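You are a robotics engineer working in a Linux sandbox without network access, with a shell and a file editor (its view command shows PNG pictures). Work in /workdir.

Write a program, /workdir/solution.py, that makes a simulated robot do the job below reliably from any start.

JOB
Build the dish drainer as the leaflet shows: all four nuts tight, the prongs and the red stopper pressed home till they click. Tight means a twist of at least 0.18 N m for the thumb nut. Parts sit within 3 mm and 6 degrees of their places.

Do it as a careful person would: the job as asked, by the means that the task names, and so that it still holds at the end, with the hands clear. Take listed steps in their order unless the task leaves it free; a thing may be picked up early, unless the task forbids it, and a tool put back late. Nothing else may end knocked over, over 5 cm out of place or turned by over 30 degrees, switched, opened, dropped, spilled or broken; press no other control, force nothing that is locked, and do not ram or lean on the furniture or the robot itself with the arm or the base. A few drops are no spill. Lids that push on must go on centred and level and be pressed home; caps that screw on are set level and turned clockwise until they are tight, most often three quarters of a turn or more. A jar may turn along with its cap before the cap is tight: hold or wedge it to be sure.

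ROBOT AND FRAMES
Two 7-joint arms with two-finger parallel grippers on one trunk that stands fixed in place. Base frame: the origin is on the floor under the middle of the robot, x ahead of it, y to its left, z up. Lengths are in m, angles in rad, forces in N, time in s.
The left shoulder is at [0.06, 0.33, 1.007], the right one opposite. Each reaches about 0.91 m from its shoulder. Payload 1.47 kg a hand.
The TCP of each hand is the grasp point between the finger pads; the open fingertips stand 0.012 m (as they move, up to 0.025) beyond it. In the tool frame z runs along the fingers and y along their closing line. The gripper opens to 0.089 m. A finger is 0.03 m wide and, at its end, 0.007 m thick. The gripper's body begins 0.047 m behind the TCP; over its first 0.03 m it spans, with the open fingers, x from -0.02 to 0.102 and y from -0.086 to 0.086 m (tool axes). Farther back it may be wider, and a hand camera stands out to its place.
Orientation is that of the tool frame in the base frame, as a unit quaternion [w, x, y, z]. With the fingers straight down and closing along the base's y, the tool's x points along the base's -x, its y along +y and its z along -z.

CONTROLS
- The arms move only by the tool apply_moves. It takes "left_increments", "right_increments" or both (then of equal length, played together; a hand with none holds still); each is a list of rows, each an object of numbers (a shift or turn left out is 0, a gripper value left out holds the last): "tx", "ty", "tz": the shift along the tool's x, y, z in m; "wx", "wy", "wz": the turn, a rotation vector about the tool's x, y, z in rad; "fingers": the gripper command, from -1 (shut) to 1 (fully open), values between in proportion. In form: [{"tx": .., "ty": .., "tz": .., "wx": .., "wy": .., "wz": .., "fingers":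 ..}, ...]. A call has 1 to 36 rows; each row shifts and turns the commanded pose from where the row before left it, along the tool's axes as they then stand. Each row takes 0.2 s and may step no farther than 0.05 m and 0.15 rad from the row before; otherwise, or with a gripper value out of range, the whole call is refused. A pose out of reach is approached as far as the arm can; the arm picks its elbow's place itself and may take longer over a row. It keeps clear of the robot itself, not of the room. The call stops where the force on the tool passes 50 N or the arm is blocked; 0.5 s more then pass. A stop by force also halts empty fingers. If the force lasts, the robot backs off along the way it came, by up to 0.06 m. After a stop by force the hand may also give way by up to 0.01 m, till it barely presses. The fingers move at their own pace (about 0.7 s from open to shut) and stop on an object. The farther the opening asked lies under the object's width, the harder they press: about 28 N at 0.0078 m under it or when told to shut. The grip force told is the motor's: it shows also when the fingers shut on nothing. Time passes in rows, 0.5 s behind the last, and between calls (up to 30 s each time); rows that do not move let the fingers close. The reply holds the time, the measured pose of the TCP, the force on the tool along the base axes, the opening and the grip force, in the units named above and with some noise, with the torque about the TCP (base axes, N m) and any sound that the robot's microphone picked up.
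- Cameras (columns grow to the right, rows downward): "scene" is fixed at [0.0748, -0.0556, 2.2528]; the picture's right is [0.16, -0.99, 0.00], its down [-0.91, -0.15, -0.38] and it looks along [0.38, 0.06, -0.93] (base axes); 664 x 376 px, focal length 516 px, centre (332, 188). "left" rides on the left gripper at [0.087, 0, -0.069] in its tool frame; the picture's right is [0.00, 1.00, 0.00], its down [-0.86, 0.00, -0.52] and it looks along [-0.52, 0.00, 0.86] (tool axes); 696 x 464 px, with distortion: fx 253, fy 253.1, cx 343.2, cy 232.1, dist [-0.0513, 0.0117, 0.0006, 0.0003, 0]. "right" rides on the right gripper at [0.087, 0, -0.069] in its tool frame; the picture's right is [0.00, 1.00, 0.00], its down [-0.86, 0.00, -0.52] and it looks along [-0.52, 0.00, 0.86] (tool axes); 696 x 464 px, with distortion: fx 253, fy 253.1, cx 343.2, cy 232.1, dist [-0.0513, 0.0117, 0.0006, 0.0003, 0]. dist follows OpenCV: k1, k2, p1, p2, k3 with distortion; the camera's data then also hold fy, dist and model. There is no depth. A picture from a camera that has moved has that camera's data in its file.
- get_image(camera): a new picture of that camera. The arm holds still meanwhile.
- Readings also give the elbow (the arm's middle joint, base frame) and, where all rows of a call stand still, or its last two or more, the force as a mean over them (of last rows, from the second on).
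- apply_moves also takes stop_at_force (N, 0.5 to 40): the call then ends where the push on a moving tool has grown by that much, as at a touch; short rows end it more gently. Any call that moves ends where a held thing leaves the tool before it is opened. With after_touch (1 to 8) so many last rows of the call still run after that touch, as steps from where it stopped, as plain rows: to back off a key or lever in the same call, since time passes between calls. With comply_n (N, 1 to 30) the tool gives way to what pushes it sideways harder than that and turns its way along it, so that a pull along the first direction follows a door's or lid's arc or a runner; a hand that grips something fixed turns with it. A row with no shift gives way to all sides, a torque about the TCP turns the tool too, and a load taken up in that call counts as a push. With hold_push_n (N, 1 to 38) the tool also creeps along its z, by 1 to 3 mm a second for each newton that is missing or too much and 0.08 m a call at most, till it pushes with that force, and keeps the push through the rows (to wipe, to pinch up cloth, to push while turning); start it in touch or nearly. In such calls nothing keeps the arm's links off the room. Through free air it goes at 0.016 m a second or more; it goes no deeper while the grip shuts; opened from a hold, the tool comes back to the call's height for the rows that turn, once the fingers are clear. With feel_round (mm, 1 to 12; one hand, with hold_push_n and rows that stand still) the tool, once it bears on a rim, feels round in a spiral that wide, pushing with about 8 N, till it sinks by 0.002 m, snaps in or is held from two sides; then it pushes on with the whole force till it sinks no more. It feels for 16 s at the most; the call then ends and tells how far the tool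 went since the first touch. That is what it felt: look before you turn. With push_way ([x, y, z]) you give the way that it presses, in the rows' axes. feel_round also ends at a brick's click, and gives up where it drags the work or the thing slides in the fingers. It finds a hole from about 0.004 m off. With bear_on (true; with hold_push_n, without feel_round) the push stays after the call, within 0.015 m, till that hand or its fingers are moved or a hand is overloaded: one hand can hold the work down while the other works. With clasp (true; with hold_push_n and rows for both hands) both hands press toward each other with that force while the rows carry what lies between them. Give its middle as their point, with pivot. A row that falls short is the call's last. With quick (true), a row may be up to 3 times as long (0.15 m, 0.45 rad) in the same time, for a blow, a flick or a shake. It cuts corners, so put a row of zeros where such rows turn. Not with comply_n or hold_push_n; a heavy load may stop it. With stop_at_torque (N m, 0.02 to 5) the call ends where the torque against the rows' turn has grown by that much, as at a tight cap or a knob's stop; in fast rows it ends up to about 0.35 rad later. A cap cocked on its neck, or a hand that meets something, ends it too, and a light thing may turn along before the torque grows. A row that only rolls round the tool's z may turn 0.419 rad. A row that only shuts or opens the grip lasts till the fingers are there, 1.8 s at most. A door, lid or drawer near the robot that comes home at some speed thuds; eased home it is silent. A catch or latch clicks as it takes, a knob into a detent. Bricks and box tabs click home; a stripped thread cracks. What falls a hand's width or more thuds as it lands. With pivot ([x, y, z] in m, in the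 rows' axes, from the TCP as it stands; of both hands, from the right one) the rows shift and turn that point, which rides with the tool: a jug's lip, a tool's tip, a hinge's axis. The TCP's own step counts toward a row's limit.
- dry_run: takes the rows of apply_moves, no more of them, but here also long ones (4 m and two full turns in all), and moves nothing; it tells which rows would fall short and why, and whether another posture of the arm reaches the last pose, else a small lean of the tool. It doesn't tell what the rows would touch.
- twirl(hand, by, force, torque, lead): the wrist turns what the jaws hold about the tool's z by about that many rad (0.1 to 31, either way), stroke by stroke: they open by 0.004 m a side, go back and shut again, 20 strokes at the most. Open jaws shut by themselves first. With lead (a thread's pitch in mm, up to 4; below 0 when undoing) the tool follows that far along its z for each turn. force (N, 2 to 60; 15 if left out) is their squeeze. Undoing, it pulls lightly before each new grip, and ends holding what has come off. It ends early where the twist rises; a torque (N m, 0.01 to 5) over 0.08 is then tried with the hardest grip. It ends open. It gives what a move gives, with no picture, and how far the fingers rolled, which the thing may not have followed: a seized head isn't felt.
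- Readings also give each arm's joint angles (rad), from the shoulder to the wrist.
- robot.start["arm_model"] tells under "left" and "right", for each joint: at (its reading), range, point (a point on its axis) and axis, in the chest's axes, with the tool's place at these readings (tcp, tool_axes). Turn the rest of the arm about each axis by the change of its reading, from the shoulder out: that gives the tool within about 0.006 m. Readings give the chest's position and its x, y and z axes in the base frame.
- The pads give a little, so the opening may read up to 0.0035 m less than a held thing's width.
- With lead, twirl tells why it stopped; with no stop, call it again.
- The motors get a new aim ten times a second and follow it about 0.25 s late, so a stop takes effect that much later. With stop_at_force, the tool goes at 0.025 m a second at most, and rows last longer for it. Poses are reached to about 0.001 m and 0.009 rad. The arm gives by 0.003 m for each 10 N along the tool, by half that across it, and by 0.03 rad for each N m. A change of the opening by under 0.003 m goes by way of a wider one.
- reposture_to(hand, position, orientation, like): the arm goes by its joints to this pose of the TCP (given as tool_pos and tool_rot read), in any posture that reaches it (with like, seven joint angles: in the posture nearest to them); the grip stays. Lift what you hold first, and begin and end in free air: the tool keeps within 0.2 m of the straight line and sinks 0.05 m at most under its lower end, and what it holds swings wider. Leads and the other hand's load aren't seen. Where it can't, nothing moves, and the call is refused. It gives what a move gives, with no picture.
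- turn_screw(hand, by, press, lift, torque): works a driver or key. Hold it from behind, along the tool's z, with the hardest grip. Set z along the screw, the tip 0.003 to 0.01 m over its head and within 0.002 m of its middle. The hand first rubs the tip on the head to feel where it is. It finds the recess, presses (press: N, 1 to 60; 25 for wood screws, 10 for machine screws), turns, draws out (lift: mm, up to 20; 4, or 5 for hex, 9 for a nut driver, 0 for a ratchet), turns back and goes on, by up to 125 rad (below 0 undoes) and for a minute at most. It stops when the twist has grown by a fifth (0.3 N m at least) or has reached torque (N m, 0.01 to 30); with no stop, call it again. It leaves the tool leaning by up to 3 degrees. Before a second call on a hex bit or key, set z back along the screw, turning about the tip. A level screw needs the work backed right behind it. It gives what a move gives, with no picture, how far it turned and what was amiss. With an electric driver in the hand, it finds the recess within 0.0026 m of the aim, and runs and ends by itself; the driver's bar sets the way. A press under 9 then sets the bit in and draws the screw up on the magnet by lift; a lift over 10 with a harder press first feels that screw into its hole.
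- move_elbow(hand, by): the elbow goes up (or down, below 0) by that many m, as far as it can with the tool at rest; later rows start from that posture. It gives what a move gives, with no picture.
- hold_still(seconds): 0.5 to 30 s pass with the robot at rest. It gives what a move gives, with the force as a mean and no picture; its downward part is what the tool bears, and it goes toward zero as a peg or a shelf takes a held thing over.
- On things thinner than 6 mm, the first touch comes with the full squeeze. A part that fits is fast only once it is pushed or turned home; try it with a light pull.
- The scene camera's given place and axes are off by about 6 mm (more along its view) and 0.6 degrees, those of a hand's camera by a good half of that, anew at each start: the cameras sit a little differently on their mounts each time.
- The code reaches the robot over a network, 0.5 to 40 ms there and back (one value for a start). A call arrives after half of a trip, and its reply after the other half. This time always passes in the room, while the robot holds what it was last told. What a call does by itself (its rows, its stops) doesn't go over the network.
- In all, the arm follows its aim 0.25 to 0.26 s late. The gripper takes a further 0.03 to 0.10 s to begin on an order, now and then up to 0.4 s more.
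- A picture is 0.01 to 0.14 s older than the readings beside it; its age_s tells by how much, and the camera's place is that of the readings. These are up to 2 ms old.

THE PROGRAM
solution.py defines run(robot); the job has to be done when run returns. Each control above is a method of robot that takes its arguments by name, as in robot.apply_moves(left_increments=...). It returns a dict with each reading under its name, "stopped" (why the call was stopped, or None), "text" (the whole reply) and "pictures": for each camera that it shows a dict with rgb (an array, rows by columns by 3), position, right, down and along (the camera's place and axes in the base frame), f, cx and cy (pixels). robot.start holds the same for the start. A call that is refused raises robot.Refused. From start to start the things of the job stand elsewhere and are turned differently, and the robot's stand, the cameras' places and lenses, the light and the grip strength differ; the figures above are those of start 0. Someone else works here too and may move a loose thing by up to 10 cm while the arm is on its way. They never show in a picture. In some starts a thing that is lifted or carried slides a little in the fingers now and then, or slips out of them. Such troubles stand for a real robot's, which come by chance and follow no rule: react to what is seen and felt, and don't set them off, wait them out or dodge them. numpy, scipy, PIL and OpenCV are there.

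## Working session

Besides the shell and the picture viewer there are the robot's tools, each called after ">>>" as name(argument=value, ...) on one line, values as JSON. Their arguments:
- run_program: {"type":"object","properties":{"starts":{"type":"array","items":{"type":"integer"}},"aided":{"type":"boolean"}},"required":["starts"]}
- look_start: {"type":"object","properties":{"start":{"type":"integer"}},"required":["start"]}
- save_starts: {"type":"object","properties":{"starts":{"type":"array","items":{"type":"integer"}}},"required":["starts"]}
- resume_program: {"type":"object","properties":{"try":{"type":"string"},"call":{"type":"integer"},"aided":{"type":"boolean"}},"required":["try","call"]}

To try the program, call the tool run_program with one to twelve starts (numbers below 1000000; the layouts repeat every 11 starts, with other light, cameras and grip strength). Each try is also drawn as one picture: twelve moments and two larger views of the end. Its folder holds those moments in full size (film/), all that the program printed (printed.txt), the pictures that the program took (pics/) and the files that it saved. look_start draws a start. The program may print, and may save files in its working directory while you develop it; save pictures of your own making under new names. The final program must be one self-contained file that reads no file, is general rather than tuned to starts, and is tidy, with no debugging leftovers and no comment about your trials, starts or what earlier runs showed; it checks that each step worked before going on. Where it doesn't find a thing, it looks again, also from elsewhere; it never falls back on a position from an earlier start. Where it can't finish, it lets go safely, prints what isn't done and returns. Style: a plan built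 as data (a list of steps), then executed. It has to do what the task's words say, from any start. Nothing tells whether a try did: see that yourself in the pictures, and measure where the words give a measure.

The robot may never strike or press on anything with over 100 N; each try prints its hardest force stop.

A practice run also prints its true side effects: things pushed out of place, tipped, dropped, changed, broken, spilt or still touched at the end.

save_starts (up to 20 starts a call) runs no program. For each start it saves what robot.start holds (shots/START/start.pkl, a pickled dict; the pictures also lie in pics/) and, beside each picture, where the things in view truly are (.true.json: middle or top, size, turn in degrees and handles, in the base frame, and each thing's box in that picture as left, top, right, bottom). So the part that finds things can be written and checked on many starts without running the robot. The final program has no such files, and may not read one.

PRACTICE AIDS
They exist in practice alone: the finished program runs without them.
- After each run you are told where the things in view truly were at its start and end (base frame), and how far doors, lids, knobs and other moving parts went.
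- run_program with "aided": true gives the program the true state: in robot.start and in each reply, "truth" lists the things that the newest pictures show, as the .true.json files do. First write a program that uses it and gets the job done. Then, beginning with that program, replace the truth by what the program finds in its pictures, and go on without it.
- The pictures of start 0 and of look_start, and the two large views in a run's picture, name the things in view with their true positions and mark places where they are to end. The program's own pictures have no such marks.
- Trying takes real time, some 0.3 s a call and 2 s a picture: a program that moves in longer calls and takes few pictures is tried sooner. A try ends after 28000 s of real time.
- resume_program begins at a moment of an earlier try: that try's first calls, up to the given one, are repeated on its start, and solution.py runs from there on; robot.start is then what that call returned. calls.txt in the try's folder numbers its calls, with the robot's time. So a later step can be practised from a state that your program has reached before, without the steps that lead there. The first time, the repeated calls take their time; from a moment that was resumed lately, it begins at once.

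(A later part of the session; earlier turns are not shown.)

View /workdir/tmp/m1.png

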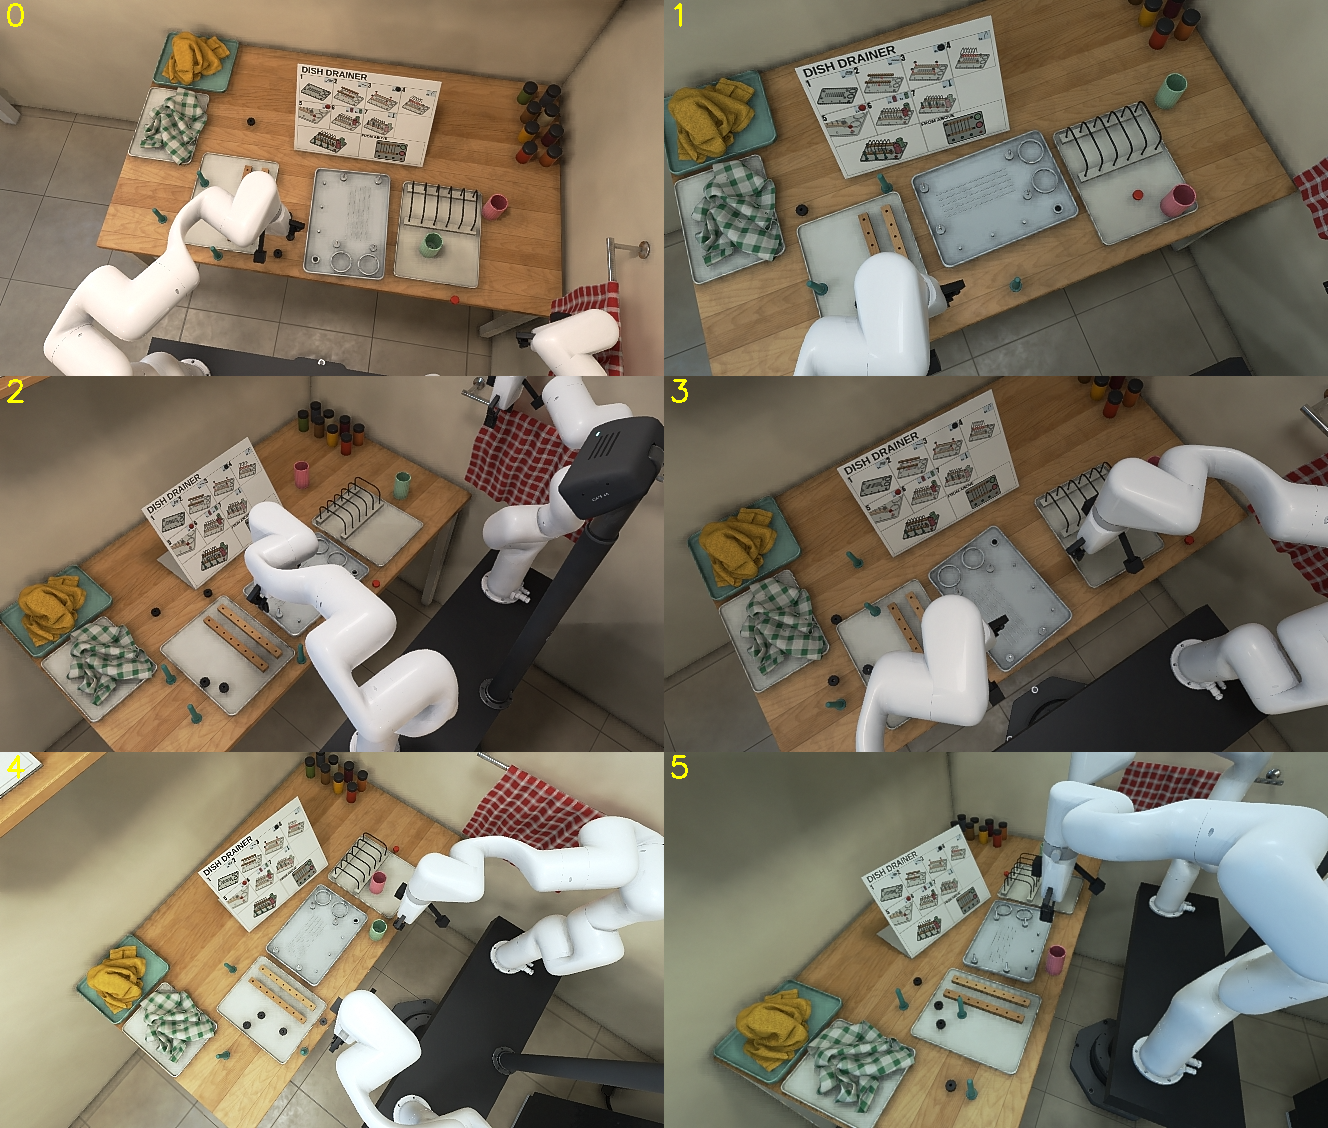

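View /workdir/tmp/m2.png

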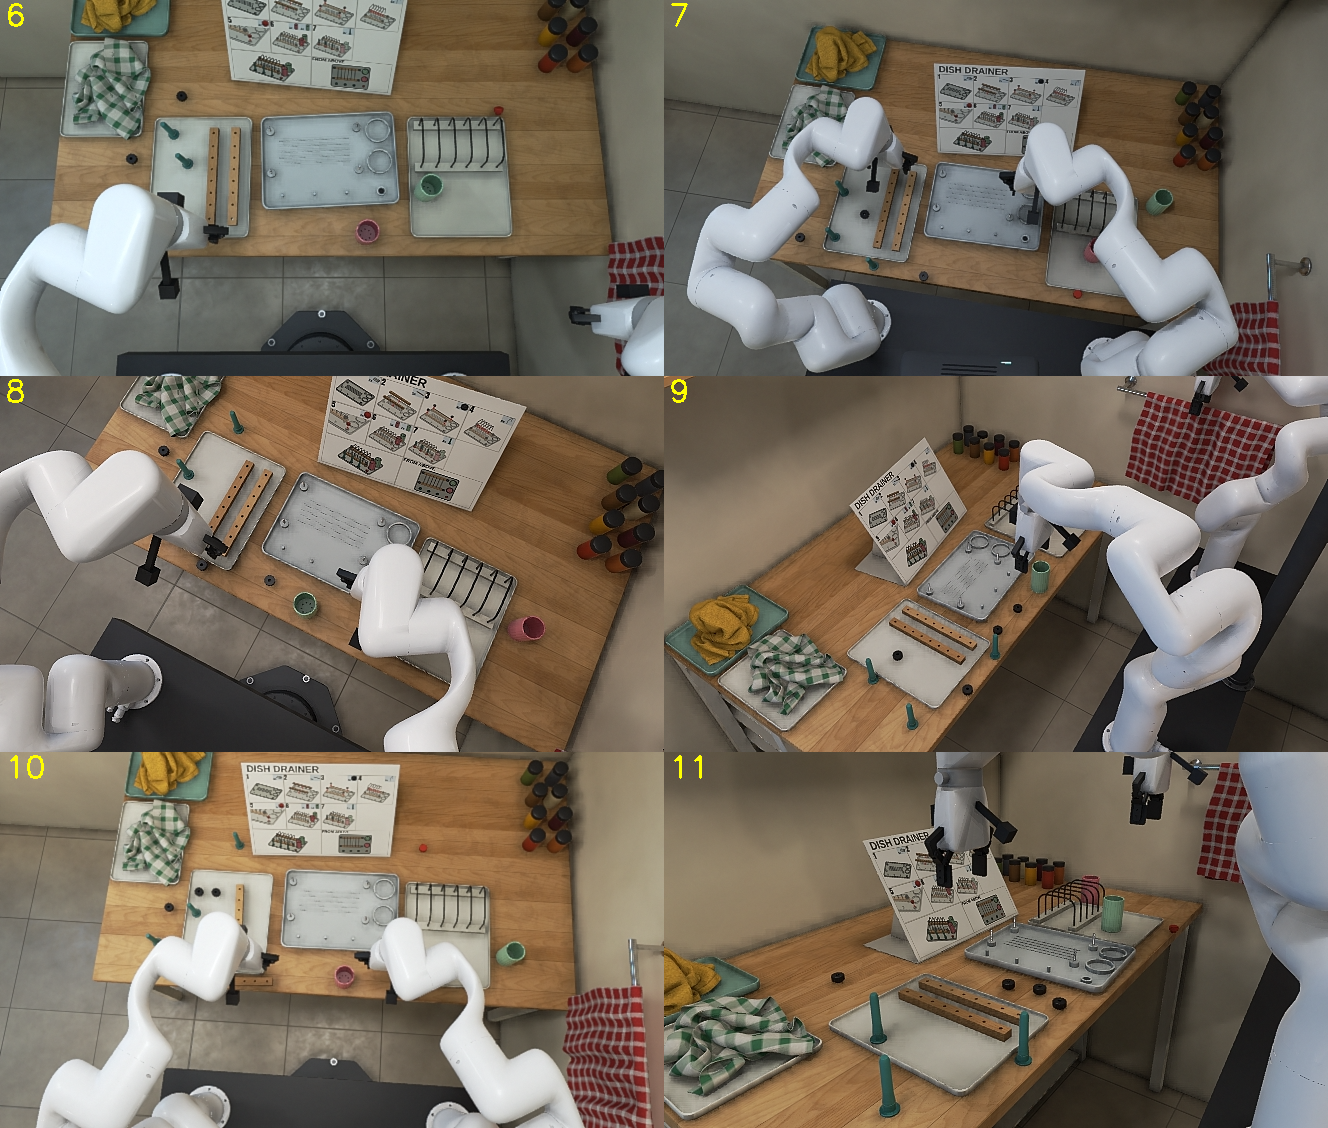

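```bash
cd /workdir; mkdir -p dev; cat > dev/lib0.py <<'E'
import numpy as np, cv2, pickle
from scipy.spatial.transform import Rotation as Rot
def qR(q): return Rot.from_quat([q[1],q[2],q[3],q[0]]).as_matrix()
def Rq(R):
    x,y,z,w=Rot.from_matrix(R).as_quat(); return [float(w),float(x),float(y),float(z)]
DOWN=np.diag([-1.,1,-1])
def down(yaw=0,pitch=0):
    return Rot.from_euler('z',yaw).as_matrix()@Rot.from_euler('y',pitch).as_matrix()@DOWN
class B:
    def __init__(s,robot): s.r=robot; s.last=robot.start; s.n=0
    def pose(s,h): return np.array(s.last[h+'_tool_pos']),qR(s.last[h+'_tool_rot'])
    def rows(s,p0,R0,p1,R1,step=0.04,ang=0.13,fingers=None):
        rv=Rot.from_matrix(R0.T@R1).as_rotvec()
        n=max(1,int(np.ceil(np.linalg.norm(p1-p0)/step)),int(np.ceil(np.linalg.norm(rv)/ang)))
        out=[];R=R0
        for i in range(n):
            t=R.T@(p1-p0)/n; w=rv/n
            row=dict(zip(('tx','ty','tz','wx','wy','wz'),map(float,[*t,*w])))
            if fingers is not None: row['fingers']=fingers
            out.append(row); R=R@Rot.from_rotvec(w).as_matrix()
        return out
    def go(s,h,p,R=None,step=0.04,fingers=None,**kw):
        p0,R0=s.pose(h)
        if R is None:R=R0
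        rows=s.rows(p0,R0,np.array(p,float),R,step,fingers=fingers)
        for i in range(0,len(rows),36):
            s.last=s.r.apply_moves(**{h+'_increments':rows[i:i+36]},**kw)
            if s.last['stopped']: print('STOP',s.last['stopped']); break
        p1,R1=s.pose(h)
        print('go',h,np.round(p,4),'err',np.round((p1-p)*1000,1),np.round(Rot.from_matrix(R1@R.T).as_rotvec(),4),s.last[h+'_force'],s.last[h+'_joint angles'],s.last['time'])
        return s.last
    def pic(s,c,name=None):
        r=s.r.get_image(camera=c); p=r['pictures'][c]
        s.n+=1
        d=dict(p); d['read']={k:v for k,v in r.items() if k not in('pictures',)}
        pickle.dump(d,open(f'{name or "p%02d"%s.n}.pkl','wb'))
        return p
E
cat > dev/e1.py <<'E'
def run(robot):
    b=B(robot)
    r=b.go('left',[0.55,0.0,1.03],down(0,0.54))
    print(r['text']); print(r.keys(), r['pictures'].keys())
    print(r.get('truth'))
    b.pic('left'); b.pic('scene')
    b.go('left',[0.74,-0.03,0.99],down(0,-0.3)); b.pic('left')
    for y in (0.07,-0.03,-0.13):
        b.go('left',[0.80,y,1.04],down(0,-0.4)); b.pic('left')
    for y in (-0.13,-0.03,0.07):
        b.go('left',[0.78,y,0.95],down(0,-0.3)); b.pic('left')
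    b.go('left',[0.62,-0.036,0.90],down(0,0.54)); b.pic('left')
    b.go('left',[0.55,-0.036,0.83],down(0,0.0)); b.pic('left')
    b.go('left',[0.70,-0.036,0.83],down(0,0.0)); b.pic('left')
    b.go('left',[0.62,-0.036,0.90],down(0,0.54))
    b.go('left',[0.62,0.27,0.88],down(0,0.54)); b.pic('left')
    print(robot.get_image(camera='left')['text'])
    b.go('right',[0.62,-0.31,0.90],down(0,0.0)); b.pic('right')
    b.go('right',[0.70,-0.31,0.88],down(0,0.54)); b.pic('right')
    b.go('right',[0.42,-0.38,0.78],down(0,0.0)) if False else None
E
cat dev/lib0.py dev/e1.py > solution.py
python3 - <<'E'
import pickle,numpy as np
def ray(i,u,v):
    p=pickle.load(open(f'/workdir/shots/{i}/start.pkl','rb'))['pictures']['scene']
    d=p['along']+p['right']*(u-p['cx'])/p['f']+p['down']*(v-p['cy'])/p['f']
    return p['position'],d/np.linalg.norm(d)
def tri(rs):
    A=sum(np.eye(3)-np.outer(d,d) for o,d in rs); b=sum((np.eye(3)-np.outer(d,d))@o for o,d in rs); return np.linalg.solve(A,b)
print(tri([ray(0,297,64),ray(11,863-664,838-752)]))
print(tri([ray(0,295,152),ray(11,925-664,964-752)]))
print(tri([ray(0,424,167),ray(11,1017-664,914-752)]))
E
```

```text
[0.93688859 0.18164341 1.01050588]
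[0.78073397 0.17609827 0.74930868]
[ 0.80202553 -0.2381453   0.74409306]
```

```bash
cd /workdir; cat > dev/e1.py <<'E'
CAM=np.array([0.087,0,-0.069])
def run(robot):
    b=B(robot)
    def look(h,c,R):
        r=b.go(h,np.array(c)-R@CAM,R); b.pic(h); return r
    r=look('left',[0.584,-0.036,1.05],down(0,0.54))
    print(r['text']); print(r.keys(), r['pictures'].keys())
    print(r.get('truth'))
    n=np.array([-0.866,0,0.5]); up=np.array([0.5,0,0.866]); c=np.array([0.865,-0.03,0.878])
    look('left',c+0.27*n+0.05*up,down(0,-0.5))
    for u,ys in ((0.10,(0.1,-0.1)),(0.03,(-0.1,0.1)),(-0.03,(0.1,-0.1))):
        for y in ys:
            look('left',c+0.155*n+u*up+[0,y,0],down(0,-0.5))
    look('left',[0.584,-0.036,0.96],down(0,0.54))
    look('left',[0.45,-0.036,0.90],down(0,0.0))
    look('left',[0.6,-0.036,0.90],down(0,0.0))
    look('left',[0.6,0.0,1.0],down(0,0.54))
    look('left',[0.6,0.27,1.0],down(0,0.54))
    look('left',[0.45,0.35,0.95],down(0,0.0))
    print(robot.get_image(camera='left')['text'])
    look('right',[0.45,-0.31,0.97],down(0,0.0))
    look('right',[0.67,-0.31,1.0],down(0,0.54))
    look('right',[0.35,-0.38,0.97],down(0,0.0))
    look('right',[0.33,-0.39,0.87],down(0,0.0))
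E
cat dev/lib0.py dev/e1.py > solution.py
```

```text
(no output)
```

>>> run_program(starts=[0], aided=true)

```text
start 0: the program ran to its end; ended at 30 s after 37 calls; force stops 0; side effects: none; picture: runs/003_start0/film.png
truly, at the start (base frame, m): drainer base middle [0.584, -0.036, 0.764], turned -177.0 degrees; beech rail middle [0.595, 0.25, 0.752], turned 0.0 degrees; beech rail middle [0.595, 0.305, 0.752], turned 0.0 degrees; plate hoop middle [0.67, -0.217, 0.791], turned -90.0 degrees; plate hoop middle [0.67, -0.254, 0.791], turned -90.0 degrees; plate hoop middle [0.67, -0.292, 0.791], turned -90.0 degrees; plate hoop middle [0.67, -0.33, 0.791], turned -90.0 degrees; plate hoop middle [0.67, -0.368, 0.791], turned -90.0 degrees; plate hoop middle [0.67, -0.406, 0.791], turned -90.0 degrees; cutlery cup middle [0.538, -0.287, 0.788], turned -19.0 degrees; cutlery cup middle [0.69, -0.469, 0.784], turned 4.0 degrees; thumb nut middle [0.575, 0.15, 0.748], turned -174.0 degrees; thumb nut middle [0.884, 0.334, 0.748], turned 58.0 degrees; thumb nut middle [0.513, 0.131, 0.748], turned -117.0 degrees; thumb nut middle [0.453, 0.158, 0.748], turned 57.0 degrees; glass prong middle [0.507, 0.532, 0.783], turned 154.0 degrees
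truly, at the end (base frame, m): drainer base middle [0.584, -0.036, 0.764], turned -177.0 degrees; beech rail middle [0.595, 0.25, 0.752], turned 0.0 degrees; beech rail middle [0.595, 0.305, 0.752], turned 0.0 degrees; plate hoop middle [0.67, -0.217, 0.791], turned -90.0 degrees; plate hoop middle [0.67, -0.254, 0.791], turned -90.0 degrees; plate hoop middle [0.67, -0.292, 0.791], turned -90.0 degrees; plate hoop middle [0.67, -0.33, 0.791], turned -90.0 degrees; plate hoop middle [0.67, -0.368, 0.791], turned -90.0 degrees; plate hoop middle [0.67, -0.406, 0.791], turned -90.0 degrees; cutlery cup middle [0.538, -0.287, 0.788], turned -19.0 degrees; cutlery cup middle [0.69, -0.469, 0.784], turned 4.0 degrees; thumb nut middle [0.575, 0.15, 0.748], turned -174.0 degrees; thumb nut middle [0.884, 0.334, 0.748], turned 58.0 degrees; thumb nut middle [0.513, 0.131, 0.748], turned -117.0 degrees; thumb nut middle [0.453, 0.158, 0.748], turned 57.0 degrees; glass prong middle [0.507, 0.532, 0.783], turned 154.0 degrees
.037, -2.627] 2.9
go left [0.8902 0.07   1.0233] err [-301.6  -54.9  -51.2] [-0.0035  0.8214  0.0055] [0.3, -0.6, -0.2] [0.494, 1.058, -0.113, 0.382, 0.251, 1.99, -2.642] 3.6
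go left [ 0.8902 -0.13    1.0233] err [-300.9  145.1  -51.8] [-0.0055  0.8194  0.005 ] [-0.6, -0.1, -0.3] [0.492, 1.037, -0.099, 0.421, 0.239, 1.969, -2.644] 4.4
go left [ 0.8552 -0.13    0.9626] err [-263.5  143.2    9.2] [-0.0025  0.8033  0.0015] [0.7, 0.6, -0.5] [0.492, 1.025, -0.073, 0.443, 0.208, 1.944, -2.644] 5.4
go left [0.8552 0.07   0.9626] err [-227.3  -47.4    7.6] [-0.0069  0.6862  0.0024] [-1.1, -0.3, 0.7] [0.452, 1.012, 0.033, 0.471, 0.065, 1.822, -2.655] 7.1
go left [0.8252 0.07   0.9107] err [-4.4 -0.9  1.7] [ 0.0029  0.0028 -0.0034] [0.3, 0.3, 0.1] [0.377, 1.005, -0.017, 0.852, -0.218, 0.829, -2.665] 9.0
go left [ 0.8252 -0.13    0.9107] err [ -1.5 160.4   1.3] [ 0.001  -0.0055 -0.0039] [-0.4, -0.4, 0.2] [0.428, 1.229, -0.023, 0.452, -0.211, 1.007, -2.649] 10.1
go left [ 0.6231 -0.036   0.8561] err [187.6  63.9  52.1] [-6.000e-04 -9.858e-01 -2.000e-03] [0.1, 0.3, -0.6] [0.436, 1.222, -0.035, 0.445, -0.168, 1.072, -2.663] 10.9
go left [ 0.537 -0.036  0.831] err [-0.3 -0.1  2. ] [-0.002 -0.002  0.   ] [-0.2, 0.0, 0.2] [0.63, 0.578, 0.031, 1.637, -0.023, 0.923, -2.471] 13.9
go left [ 0.687 -0.036  0.831] err [-7.3 -0.2 -1.7] [0.    0.008 0.   ] [0.4, 0.3, -0.3] [0.529, 1.264, 0.017, 0.443, -0.014, 1.442, -2.606] 16.3
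go left [0.6391 0.     0.8961] err [ 38.6 -34.6 -64.9] [-1.90e-03 -5.24e-01  5.00e-04] [-0.1, -0.3, -0.5] [0.527, 1.255, 0.012, 0.45, -0.003, 1.45, -2.609] 17.2
go left [0.6391 0.27   0.8961] err [  3.4 -37.2  -6.9] [-0.0025 -0.0675 -0.0014] [-0.2, -0.4, -0.1] [0.127, 1.229, 0.051, 0.314, 0.028, 2.066, -2.983] 19.6
go left [0.537 0.35  0.881] err [-2.1  0.4 -1.8] [ 0.008 -0.002  0.002] [0.6, -0.4, 0.5] [-0.768, 0.171, 0.749, 2.154, -0.162, 0.866, -3.061] 21.9
taken
go right [ 0.537 -0.31   0.901] err [ 0.7 -0.7 -1.5] [0.    0.004 0.   ] [0.5, -0.2, -0.2] [-1.93, -0.305, 1.902, 2.103, 0.351, 0.97, 2.923] 25.0
go right [ 0.7091 -0.31    0.8961] err [-44.1  -0.3   2.1] [ 0.     -0.1413  0.    ] [-1.1, -0.2, -0.4] [-2.965, -1.208, 2.36, 0.41, 0.674, 2.026, 3.021] 26.6
go right [ 0.437 -0.38   0.901] err [-2.1 -0.9 -0.5] [ 0.002 -0.008  0.002] [0.1, -0.1, 0.4] [-1.536, -0.836, 1.244, 2.416, 0.853, 1.215, 2.334] 28.7
go right [ 0.417 -0.39   0.801] err [-0.  0.  2.] [ 0.     0.008 -0.006] [-0.5, -0.4, -0.5] [-1.681, -0.789, 1.55, 2.539, 1.038, 0.965, 2.234] 29.9
```

```bash
cd /workdir; ls runs/003_start0 runs/003_start0/pics; head -c 3000 runs/003_start0/printed.txt; echo; head -c 1500 runs/003_start0/calls.txt
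```

```text
runs/003_start0:
calls.txt
film
film.png
p01.pkl
p02.pkl
p03.pkl
p04.pkl
p05.pkl
p06.pkl
p07.pkl
p08.pkl
p09.pkl
p10.pkl
p11.pkl
p12.pkl
p13.pkl
p14.pkl
p15.pkl
p16.pkl
p17.pkl
p18.pkl
pics
printed.txt
solution.py

runs/003_start0/pics:
000_left.json
000_left.png
000_right.json
000_right.png
000_scene.json
000_scene.png
002_left.json
002_left.png
004_left.json
004_left.png
006_left.json
006_left.png
008_left.json
008_left.png
011_left.json
011_left.png
013_left.json
013_left.png
015_left.json
015_left.png
017_left.json
017_left.png
020_left.json
020_left.png
022_left.json
022_left.png
025_left.json
025_left.png
027_left.json
027_left.png
029_left.json
029_left.png
032_left.json
032_left.png
033_left.json
033_left.png
035_right.json
035_right.png
037_right.json
037_right.png
040_right.json
040_right.png
042_right.json
042_right.png
go left [ 0.6231 -0.036   0.9461] err [-51.6  48.7  21.4] [-0.0011 -0.1495 -0.0039] [-0.2, -0.5, 0.6] [0.497, 1.075, -0.126, 0.368, 0.298, 2.049, -2.637] 2.1
time: 2.1
left_tool_pos: [0.5715, 0.0127, 0.9675]
left_tool_rot: [-0.194, 0.002, 0.981, 0.0]
left_force: [-0.2, -0.5, 0.6]
left_wrist_torque: [-0.03, -0.02, -0.01]
left_width: 0.0887
left_finger_force: 0.0
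left_joint angles: [0.497, 1.075, -0.126, 0.368, 0.298, 2.049, -2.637]
left_elbow: [0.3102, 0.2022, 1.0999]
left hand out of reach, approached as far as the arm can: row 6 (row 6: the arm is stretched; short by 0.036 m and 0.07 rad)
right_tool_pos: [0.2715, -0.5339, 0.9988]
right_tool_rot: [0.0, 0.0, 1.0, 0.0]
right_force: [-0.1, 0.3, 0.8]
right_wrist_torque: [-0.02, 0.0, -0.01]
right_width: 0.0891
right_finger_force: 0.1
right_joint angles: [-0.845, -0.639, 0.063, 2.51, 0.038, 1.269, 2.335]
right_elbow: [-0.0235, -0.2278, 1.274]
left joints allow a turn about the tool's z of: [0.349, -5.76]
chest position: [0.0001, -0.0001, 1.0071]
chest axes: [[1.0, 0.0, 0.0], [0.0, 1.0, 0.0], [0.0, 0.0, 1.0]]
dict_keys(['stopped', 'text', 'time', 'left_tool_pos', 'left_tool_rot', 'left_force', 'left_wrist_torque', 'left_width', 'left_finger_force', 'left_joint angles', 'left_elbow', 'left hand out of reach, approached as far as the arm can', 'right_tool_pos', 'right_tool_rot', 'right_force', 'right_wrist_torque', 'right_width', 'right_finger_force', 'right_joint angles', 'right_elbow', "left joints allow a turn about the tool's z of", 'chest position', 'chest axes', 'truth', 'pictures']) dict_keys([])
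[{'name': 'drainer base', 'centre': [0.584, -0.036, 0.764], 'size': [0.34, 0.24, 0.049], 'yaw': -177.0, 'tilt': 0, 'foot_top_z': [0.74, 0.789]}, {'name': 'beech rail', 'centre': [0.595, 0.25, 0.752], 'size': [0.25, 0.022, 0.016], 'yaw': 0.0, 'tilt': 0, 'foot_top_z': [0.744, 0.76]}, {'name': 'beech rail', 'centre': [0.595, 0.305, 0.752], 'size': [0.25, 0.022, 0.016], 'yaw': 0.0, 'tilt': 0, 'foot_top_z': [0.744, 0.76]}, {'name': 'plate hoop', 'centre': [0.67, -0.217, 0.791], 'size': [0.005, 0.117, 0.088], 'yaw': -90.0, 'tilt': 4, 'foot_top_z': [0.747, 0.835]}, {'name': 'plate hoop', 'centre': [0.67, -0.254, 0.791], 'size': [0.005, 0.117, 0.088], 'yaw': -90.0, 'tilt': 4, 'foot_top_z': [0.747, 0.835]}, {'name': 'plate hoop', 'centre': [0.67, -0.292, 0.791], 'size': [0.005, 0.117, 0.088], 'yaw': -90.0, 'tilt': 4, 'foot_top_z': [0.747, 0.835]}, {'name': 'plate hoop', 'centre': [0.67, -0.33, 0.791], 'size': [0.005, 0.117, 0.088], 'yaw': -90.0, 'tilt': 4, 'foot_top_z': [0.747, 0.835]}, {'name': 'plate hoop', 'centre': [0.67, -0.368, 0.791], 'size': [0.005, 0.117, 0.088], 'yaw': -90.0, 'tilt': 5, 'foot_top_z': [0.747, 0.835]}, {'name': 'plate hoop', 'centre': [0.67, -0.406, 0.791], 'size': [0.005, 0.117, 0.088], 'yaw': -90.0, 'tilt': 5, 'foot_top_z': [0.747, 0.835]}, {'name': 'cutlery cup', 'centre': [0.538, -0.287, 0.788], 'size': [0.054, 0.054, 0.088], 'yaw': -19.0, 'tilt': 0, 'foot_top_z': [0.744, 0.832]}, {'nam
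1 2.1 s apply_moves
2 2.1 s get_image
3 2.9 s apply_moves
4 2.9 s get_image
5 3.6 s apply_moves
6 3.6 s get_image
7 4.4 s apply_moves
8 4.5 s get_image
9 5.4 s apply_moves
10 5.4 s get_image
11 7.1 s apply_moves
12 7.1 s get_image
13 9.0 s apply_moves
14 9.0 s get_image
15 10.1 s apply_moves
16 10.1 s get_image
17 10.9 s apply_moves
18 10.9 s get_image
19 13.9 s apply_moves
20 13.9 s get_image
21 16.3 s apply_moves
22 16.3 s get_image
23 17.2 s apply_moves
24 17.2 s get_image
25 19.6 s apply_moves
26 19.6 s get_image
27 21.9 s apply_moves
28 21.9 s get_image
29 22.0 s get_image
30 25.0 s apply_moves
31 25.0 s get_image
32 26.6 s apply_moves
33 26.6 s get_image
34 28.7 s apply_moves
35 28.8 s get_image
36 29.9 s apply_moves
37 29.9 s get_image
```

View /workdir/runs/003_start0/pics/015_left.png

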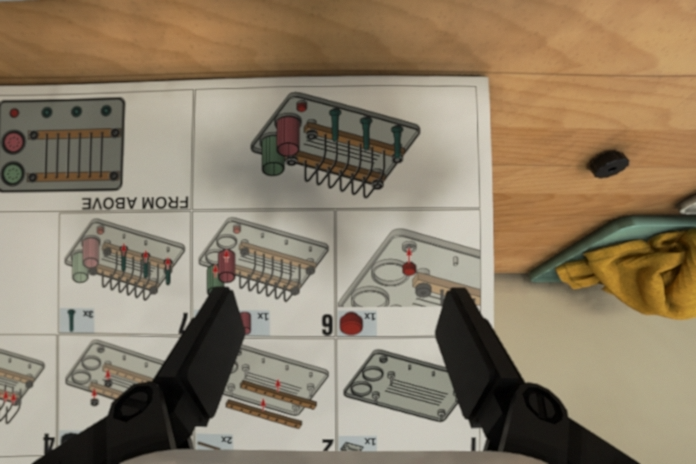

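```bash
cd /workdir; cat > dev/mont.py <<'E'
import sys,cv2,numpy as np
# mont.py out cols scale file[:x0,y0,x1,y1] ...
out,cols,sc=sys.argv[1],int(sys.argv[2]),float(sys.argv[3])
ims=[]
for a in sys.argv[4:]:
    f,*c=a.split(':'); m=cv2.imread(f)
    if c:
        x0,y0,x1,y1=map(int,c[0].split(',')); m=m[y0:y1,x0:x1]
    m=cv2.resize(m,None,fx=sc,fy=sc,interpolation=cv2.INTER_CUBIC if sc>1 else cv2.INTER_AREA)
    cv2.putText(m,f.split('/')[-1][:-4],(3,14),0,0.5,(0,255,255),1)
    ims.append(m)
H=max(m.shape[0] for m in ims);W=max(m.shape[1] for m in ims)
rows=(len(ims)+cols-1)//cols
o=np.zeros((rows*H,cols*W,3),np.uint8)
for i,m in enumerate(ims): o[i//cols*H:i//cols*H+m.shape[0],i%cols*W:i%cols*W+m.shape[1]]=m
cv2.imwrite(out,o)
E
P=runs/003_start0/pics; python3 dev/mont.py tmp/a.png 2 1 $P/022_left.png $P/025_left.png $P/029_left.png $P/032_left.png $P/035_right.png $P/042_right.png
```

```text
(no output)
```

View /workdir/tmp/a.png

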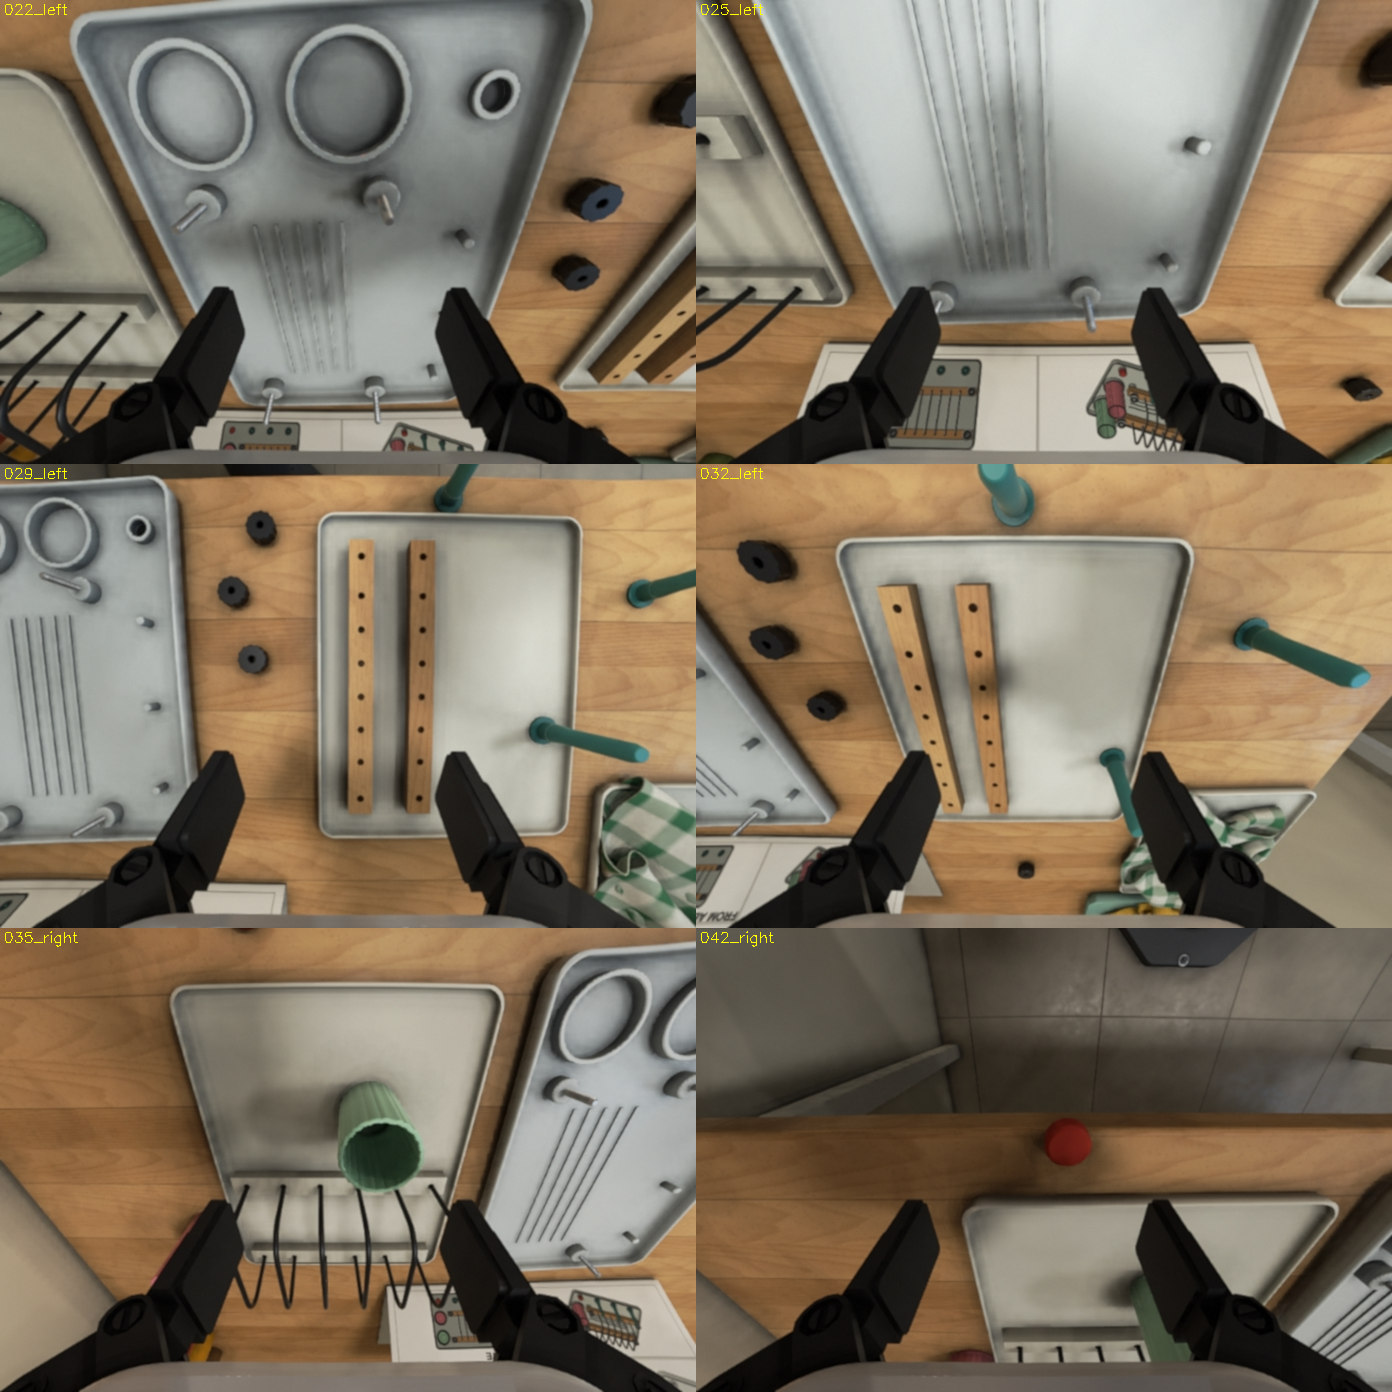

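```bash
cd /workdir; cat > dev/e2.py <<'E'
CAM=np.array([0.087,0,-0.069])
import time
def run(robot):
    b=B(robot)
    t0=time.time()
    def show(tag,h='left'):
        p,R=b.pose(h); print(tag,np.round(p*1000,1),np.round(Rot.from_matrix(R@DOWN.T).as_rotvec(),4),b.last[h+'_force'],b.last[h+'_wrist_torque'],b.last[h+'_width'],b.last['time'],round(time.time()-t0,1))
    def mv(rows,h='left',**k):
        b.last=robot.apply_moves(**{h+'_increments':rows},**k); show(str(rows[:1])+str(len(rows)),h)
    show('start')
    mv([{}]);mv([{}]*3)
    mv([{'tx':-0.03}]*2);mv([{}]);mv([{}]*3)
    mv([{'tz':0.03}]*4);mv([{}]);mv([{}]*3)
    for k in ('tx','ty','tz'):
        for s in (0.001,0.001,0.001,-0.001,-0.001,-0.001): mv([{k:s}])
    for k in ('wx','wy','wz'):
        for s in (0.005,0.005,0.005,-0.005,-0.005,-0.005): mv([{k:s}])
    for f in (0,-0.5,-1,1):
        mv([{'fingers':f}]); b.pic('left','f%.1f'%f)
    def look(h,c,R):
        r=b.go(h,np.array(c)-R@CAM,R); b.last=robot.apply_moves(**{h+'_increments':[{}]}); b.pic(h); return r
    n=np.array([-0.866,0,0.5]); up=np.array([0.5,0,0.866]); c=np.array([0.865,-0.03,0.878])
    look('left',[0.6,0.15,1.05],down(0,-0.8))
    for u,y in ((0.09,0.09),(0.09,-0.02),(0.02,-0.02),(0.02,0.09)):
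        look('left',c+0.15*n+(u-0.04)*up+[0,y+0.03,0],down(0,-1.0))
    b.go('left',[0.5,0.2,1.03],down(0,0))
    look('right',[0.5,-0.25,1.05],down(0,-0.8))
    for u,y in ((0.09,-0.15),(-0.02,-0.15)):
        look('right',c+0.15*n+(u-0.04)*up+[0,y+0.03,0],down(0,-0.9))
    show('end')
E
cat dev/lib0.py dev/e2.py > solution.py
```

```text
(no output)
```

>>> run_program(starts=[0], aided=true)

```text
start 0: the program ran to its end; ended at 61 s after 77 calls; force stops 0; side effects: none; picture: runs/004_start0/film.png
truly, at the start (base frame, m): drainer base middle [0.584, -0.036, 0.764], turned -177.0 degrees; beech rail middle [0.595, 0.25, 0.752], turned 0.0 degrees; beech rail middle [0.595, 0.305, 0.752], turned 0.0 degrees; plate hoop middle [0.67, -0.217, 0.791], turned -90.0 degrees; plate hoop middle [0.67, -0.254, 0.791], turned -90.0 degrees; plate hoop middle [0.67, -0.292, 0.791], turned -90.0 degrees; plate hoop middle [0.67, -0.33, 0.791], turned -90.0 degrees; plate hoop middle [0.67, -0.368, 0.791], turned -90.0 degrees; plate hoop middle [0.67, -0.406, 0.791], turned -90.0 degrees; cutlery cup middle [0.538, -0.287, 0.788], turned -19.0 degrees; cutlery cup middle [0.69, -0.469, 0.784], turned 4.0 degrees; thumb nut middle [0.575, 0.15, 0.748], turned -174.0 degrees; thumb nut middle [0.884, 0.334, 0.748], turned 58.0 degrees; thumb nut middle [0.513, 0.131, 0.748], turned -117.0 degrees; thumb nut middle [0.453, 0.158, 0.748], turned 57.0 degrees; glass prong middle [0.507, 0.532, 0.783], turned 154.0 degrees
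truly, at the end (base frame, m): drainer base middle [0.584, -0.036, 0.764], turned -177.0 degrees; beech rail middle [0.595, 0.25, 0.752], turned 0.0 degrees; beech rail middle [0.595, 0.305, 0.752], turned 0.0 degrees; plate hoop middle [0.67, -0.254, 0.791], turned -90.0 degrees; plate hoop middle [0.67, -0.292, 0.791], turned -90.0 degrees; plate hoop middle [0.67, -0.33, 0.791], turned -90.0 degrees; plate hoop middle [0.67, -0.368, 0.791], turned -90.0 degrees; plate hoop middle [0.67, -0.406, 0.791], turned -90.0 degrees; cutlery cup middle [0.538, -0.287, 0.788], turned -19.0 degrees; cutlery cup middle [0.69, -0.469, 0.784], turned 4.0 degrees; thumb nut middle [0.575, 0.15, 0.748], turned -174.0 degrees; thumb nut middle [0.884, 0.334, 0.748], turned 58.0 degrees; thumb nut middle [0.513, 0.131, 0.748], turned -117.0 degrees; thumb nut middle [0.453, 0.158, 0.748], turned 57.0 degrees; glass prong middle [0.507, 0.532, 0.783], turned 154.0 degrees; glass prong middle [0.421, 0.335, 0.783], turned -124.0 degrees
-0.3] [0.01, 0.01, 0.01] 0.0887 30.5 79.6
[{'wz': 0.005}]1 [499.  145.4 909.5] [ 0.     0.    -0.008] [-0.2, 1.1, -0.1] [0.01, 0.0, 0.0] 0.0887 31.2 81.3
[{'wz': 0.005}]1 [499.  145.4 909.5] [ 0.     0.    -0.016] [0.6, 0.4, -1.3] [-0.02, 0.01, 0.0] 0.0887 31.9 82.9
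[{'wz': -0.005}]1 [499.  145.4 909.5] [ 0.     0.    -0.008] [0.6, 0.4, -0.3] [-0.04, -0.01, -0.01] 0.0887 32.7 87.2
[{'wz': -0.005}]1 [499.  145.4 909.5] [ 0.     0.    -0.008] [-0.5, 0.9, 0.4] [-0.01, -0.03, -0.04] 0.0887 33.4 88.9
[{'wz': -0.005}]1 [499.2 144.4 909.5] [0.    0.    0.002] [0.2, -0.3, -0.3] [0.0, 0.0, 0.01] 0.0887 34.1 90.5
[{'fingers': 0}]1 [499.2 145.  909.6] [0. 0. 0.] [1.0, -0.1, 0.1] [0.02, 0.01, -0.03] 0.0443 35.2 93.0
[{'fingers': -0.5}]1 [499.2 145.  909.6] [0. 0. 0.] [0.7, 0.5, 0.5] [0.0, 0.01, -0.02] 0.0222 36.4 99.2
[{'fingers': -1}]1 [499.2 145.  909.6] [0. 0. 0.] [0.3, -0.4, -0.2] [0.0, -0.01, -0.04] 0.0001 37.4 104.4
[{'fingers': 1}]1 [499.2 145.  909.6] [0. 0. 0.] [0.0, 0.8, -0.4] [0.04, 0.02, 0.01] 0.0887 38.8 111.0
go left [0.7101 0.15   1.0643] err [0.1 0.3 1.2] [0.0018 0.0078 0.0008] [0.1, 0.0, 0.6] [0.592, 0.218, -0.326, 1.836, -0.424, 0.363, -2.499] 40.7
go left [0.8652 0.09   1.0322] err [ 1.3  1.7 -0.1] [-0.001  -0.0033  0.0018] [-0.9, 0.0, 0.8] [0.515, 0.848, -0.353, 1.121, -0.326, 0.269, -2.456] 43.1
go left [ 0.8652 -0.02    1.0322] err [-1.5  0.4 -2.3] [0.     0.0011 0.    ] [-0.5, -0.2, -0.6] [0.548, 1.223, -0.335, 0.422, -0.279, 0.648, -2.414] 45.2
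go left [ 0.8302 -0.02    0.9716] err [ 1.8 -3.1  1.5] [-0.0027  0.0011  0.0008] [-0.8, 0.9, -0.7] [0.73, 0.998, -0.487, 1.03, -0.394, 0.325, -2.18] 47.2
go left [0.8302 0.09   0.9716] err [1.1 2.2 2. ] [-0.001   0.0011  0.0018] [-0.1, 1.2, 0.4] [0.637, 0.799, -0.492, 1.396, -0.485, 0.075, -2.217] 49.3
go left [0.5  0.2  1.03] err [-1.  -1.2 -2.8] [ 0.006 -0.012 -0.004] [0.1, -0.1, 0.2] [0.419, -0.077, -0.12, 1.955, -0.019, 1.253, -2.84] 52.4
go right [ 0.6101 -0.25    1.0643] err [-0.6 -0.9  0.3] [ 0.0045  0.0052 -0.0003] [0.8, -0.4, 0.8] [-0.885, -0.353, 1.035, 2.304, 0.527, 0.26, 2.932] 55.3
go right [ 0.8682 -0.15    1.0216] err [-1.1  1.6 -0.4] [-0.0018  0.0067 -0.0009] [0.3, -0.1, -1.3] [-2.353, -1.03, 2.166, 1.105, 0.916, 0.482, 3.004] 58.4
go right [ 0.8132 -0.15    0.9263] err [ 0.3 -1.4  0.8] [-0.0062 -0.0067  0.0037] [1.0, -0.2, -0.5] [-2.255, -0.927, 2.375, 1.484, 1.073, 0.126, 2.737] 60.2
end [ 499.2  199.  1027.6] [ 0.006 -0.002 -0.004] [-0.1, 0.4, 0.9] [0.03, 0.01, 0.02] 0.0887 61.0 188.1
```

```bash
cd /workdir; head -50 runs/004_start0/printed.txt; ls runs/004_start0/pics | grep png | tr '\n' ' '
```

```text
start [ 439.2  145.5 1029.6] [0. 0. 0.] [1.3, -0.5, -0.6] [-0.02, 0.02, 0.02] 0.0887 0.0 0.0
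[{}]1 [ 439.2  145.3 1029.6] [0. 0. 0.] [0.1, -0.3, -0.2] [-0.01, -0.02, 0.02] 0.0887 0.8 2.6
[{}]3 [ 439.2  145.5 1029.6] [0. 0. 0.] [-0.6, -0.5, 0.4] [0.03, 0.04, 0.04] 0.0887 1.9 5.5
[{'tx': -0.03}]2 [ 500.8  145.1 1030.8] [0.    0.002 0.   ] [0.6, -0.7, -0.1] [0.01, 0.04, 0.03] 0.0887 2.8 8.0
[{}]1 [ 500.4  145.  1030.3] [0. 0. 0.] [-0.2, 0.5, -0.6] [0.0, 0.0, -0.01] 0.0887 3.6 9.9
[{}]3 [ 500.3  145.  1030.3] [0. 0. 0.] [-0.3, -0.2, 0.3] [-0.01, 0.0, -0.01] 0.0887 4.7 13.7
[{'tz': 0.03}]4 [499.8 144.6 910.1] [0. 0. 0.] [0.8, -0.1, 0.3] [0.02, 0.04, 0.02] 0.0887 6.0 17.2
[{}]1 [499.5 144.7 910.1] [0. 0. 0.] [-0.4, -0.2, 0.7] [-0.01, 0.03, 0.01] 0.0887 6.8 19.8
[{}]3 [499.5 144.7 910.1] [0. 0. 0.] [-0.5, -0.4, -0.3] [0.02, -0.01, 0.01] 0.0887 7.9 22.5
[{'tx': 0.001}]1 [498.5 144.8 910.3] [0. 0. 0.] [-0.1, -1.0, 0.1] [-0.01, 0.03, 0.01] 0.0887 8.6 24.8
[{'tx': 0.001}]1 [497.2 145.5 909.7] [0. 0. 0.] [0.1, 0.3, -0.4] [0.0, -0.01, -0.02] 0.0887 9.3 26.7
[{'tx': 0.001}]1 [497.  145.6 909.2] [0. 0. 0.] [0.5, -0.6, 0.0] [0.01, 0.0, -0.03] 0.0887 10.1 28.4
[{'tx': -0.001}]1 [497.3 144.5 909.3] [0. 0. 0.] [0.1, 0.3, -0.8] [0.01, -0.02, -0.01] 0.0887 10.8 30.1
[{'tx': -0.001}]1 [498.8 145.7 909.2] [0. 0. 0.] [0.0, 0.2, 0.6] [0.0, 0.0, 0.0] 0.0887 11.5 32.0
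[{'tx': -0.001}]1 [499.3 145.2 909.2] [0. 0. 0.] [-0.3, 0.6, -0.2] [-0.02, -0.05, 0.03] 0.0887 12.2 34.8
[{'ty': 0.001}]1 [499.3 146.4 909.5] [0. 0. 0.] [-0.9, 0.4, 0.3] [-0.01, -0.02, -0.01] 0.0887 13.0 37.0
[{'ty': 0.001}]1 [499.1 147.4 909.5] [0. 0. 0.] [-0.4, -0.8, 0.3] [-0.01, 0.01, 0.02] 0.0887 13.7 38.8
[{'ty': 0.001}]1 [499.8 148.6 909.5] [0. 0. 0.] [-1.0, 0.1, 0.0] [-0.01, 0.02, 0.01] 0.0887 14.4 40.5
[{'ty': -0.001}]1 [500.  147.5 909.4] [0. 0. 0.] [-0.4, -0.1, -0.1] [-0.03, -0.02, -0.05] 0.0887 15.2 42.5
[{'ty': -0.001}]1 [499.3 146.3 909.4] [0. 0. 0.] [-0.3, 0.2, -0.1] [0.02, 0.01, 0.0] 0.0887 15.9 44.4
[{'ty': -0.001}]1 [499.5 144.9 909.6] [0. 0. 0.] [-1.3, 0.4, 0.3] [-0.02, -0.04, 0.0] 0.0887 16.6 46.5
[{'tz': 0.001}]1 [499.7 144.8 908.4] [0. 0. 0.] [-0.4, 0.4, -0.6] [0.0, 0.01, 0.01] 0.0887 17.4 49.1
[{'tz': 0.001}]1 [499.6 144.9 907.4] [0. 0. 0.] [-0.4, -0.1, -0.1] [0.01, -0.01, 0.0] 0.0887 18.1 51.0
[{'tz': 0.001}]1 [499.5 144.9 906.1] [0. 0. 0.] [0.3, 0.2, -0.4] [0.04, -0.02, -0.03] 0.0887 18.8 52.7
[{'tz': -0.001}]1 [499.5 144.8 907.5] [0. 0. 0.] [0.0, -0.6, -0.3] [0.0, -0.02, 0.0] 0.0887 19.6 54.4
[{'tz': -0.001}]1 [499.7 145.  908.4] [0. 0. 0.] [1.3, 0.2, 0.3] [0.02, -0.02, 0.03] 0.0887 20.3 56.0
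[{'tz': -0.001}]1 [499.6 144.9 909.5] [0. 0. 0.] [0.0, -0.1, -0.2] [0.04, 0.02, -0.01] 0.0887 21.0 57.8
[{'wx': 0.005}]1 [499.6 144.9 909.4] [0. 0. 0.] [0.7, 0.4, 0.9] [0.0, -0.01, 0.04] 0.0887 21.7 59.3
[{'wx': 0.005}]1 [499.6 145.  909.5] [-0.008 -0.002  0.   ] [-0.1, -0.8, -0.1] [-0.01, -0.01, 0.02] 0.0887 22.5 61.6
[{'wx': 0.005}]1 [499.5 145.1 909.4] [-0.018 -0.002  0.002] [-0.2, -0.1, 0.0] [-0.01, 0.0, -0.01] 0.0887 23.2 63.2
[{'wx': -0.005}]1 [499.4 146.1 909.4] [-0.008 -0.002  0.   ] [0.7, -0.3, -1.1] [-0.03, 0.0, 0.0] 0.0887 23.9 64.9
[{'wx': -0.005}]1 [499.3 146.1 909.3] [-0.008 -0.002  0.002] [-0.7, 0.0, -0.2] [0.02, -0.02, 0.01] 0.0887 24.6 66.4
[{'wx': -0.005}]1 [498.5 145.2 909.5] [0.    0.    0.002] [0.2, -0.3, -1.3] [-0.03, 0.01, 0.02] 0.0887 25.4 67.8
[{'wy': 0.005}]1 [498.5 145.3 909.5] [0.    0.    0.002] [-0.1, 0.1, 0.7] [0.0, -0.04, -0.05] 0.0887 26.1 69.3
[{'wy': 0.005}]1 [498.5 145.4 909.4] [-0.002  0.008  0.   ] [0.4, 0.3, 0.2] [-0.01, 0.0, 0.01] 0.0887 26.8 70.9
[{'wy': 0.005}]1 [498.7 145.3 909.4] [-0.004  0.018  0.002] [0.6, 0.3, -0.5] [-0.01, 0.0, -0.07] 0.0887 27.6 73.2
[{'wy': -0.005}]1 [498.7 145.2 909.6] [-0.002  0.01   0.   ] [0.6, 0.0, 0.3] [0.0, -0.02, 0.0] 0.0887 28.3 74.8
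[{'wy': -0.005}]1 [498.7 145.3 909.5] [-0.002  0.01   0.002] [0.7, 0.2, -0.8] [0.0, -0.02, 0.01] 0.0887 29.0 76.5
[{'wy': -0.005}]1 [498.9 145.3 909.5] [0. 0. 0.] [0.0, -0.3, 0.3] [0.03, 0.03, -0.02] 0.0887 29.8 78.0
[{'wz': 0.005}]1 [499.  145.4 909.5] [ 0.     0.    -0.008] [-0.1, -0.4, -0.3] [0.01, 0.01, 0.01] 0.0887 30.5 79.6
[{'wz': 0.005}]1 [499.  145.4 909.5] [ 0.     0.    -0.008] [-0.2, 1.1, -0.1] [0.01, 0.0, 0.0] 0.0887 31.2 81.3
[{'wz': 0.005}]1 [499.  145.4 909.5] [ 0.     0.    -0.016] [0.6, 0.4, -1.3] [-0.02, 0.01, 0.0] 0.0887 31.9 82.9
[{'wz': -0.005}]1 [499.  145.4 909.5] [ 0.     0.    -0.008] [0.6, 0.4, -0.3] [-0.04, -0.01, -0.01] 0.0887 32.7 87.2
[{'wz': -0.005}]1 [499.  145.4 909.5] [ 0.     0.    -0.008] [-0.5, 0.9, 0.4] [-0.01, -0.03, -0.04] 0.0887 33.4 88.9
[{'wz': -0.005}]1 [499.2 144.4 909.5] [0.    0.    0.002] [0.2, -0.3, -0.3] [0.0, 0.0, 0.01] 0.0887 34.1 90.5
[{'fingers': 0}]1 [499.2 145.  909.6] [0. 0. 0.] [1.0, -0.1, 0.1] [0.02, 0.01, -0.03] 0.0443 35.2 93.0
[{'fingers': -0.5}]1 [499.2 145.  909.6] [0. 0. 0.] [0.7, 0.5, 0.5] [0.0, 0.01, -0.02] 0.0222 36.4 99.2
[{'fingers': -1}]1 [499.2 145.  909.6] [0. 0. 0.] [0.3, -0.4, -0.2] [0.0, -0.01, -0.04] 0.0001 37.4 104.4
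[{'fingers': 1}]1 [499.2 145.  909.6] [0. 0. 0.] [0.0, 0.8, -0.4] [0.04, 0.02, 0.01] 0.0887 38.8 111.0
go left [0.7101 0.15   1.0643] err [0.1 0.3 1.2] [0.0018 0.0078 0.0008] [0.1, 0.0, 0.6] [0.592, 0.218, -0.326, 1.836, -0.424, 0.363, -2.499] 40.7
000_left.png 000_right.png 000_scene.png 052_left.png 054_left.png 057_left.png 059_left.png 062_left.png 066_left.png 069_left.png 072_left.png 076_left.png 081_right.png 084_right.png 088_right.png 
```

```bash
cd /workdir; P=runs/004_start0/pics; python3 dev/mont.py tmp/a.png 2 1.2 $P/066_left.png $P/069_left.png $P/084_right.png $P/088_right.png; python3 -c "
import cv2; m=cv2.imread('tmp/a.png'); cv2.imwrite('tmp/a.png',m[::-1,::-1])"
```

```text
(no output)
```

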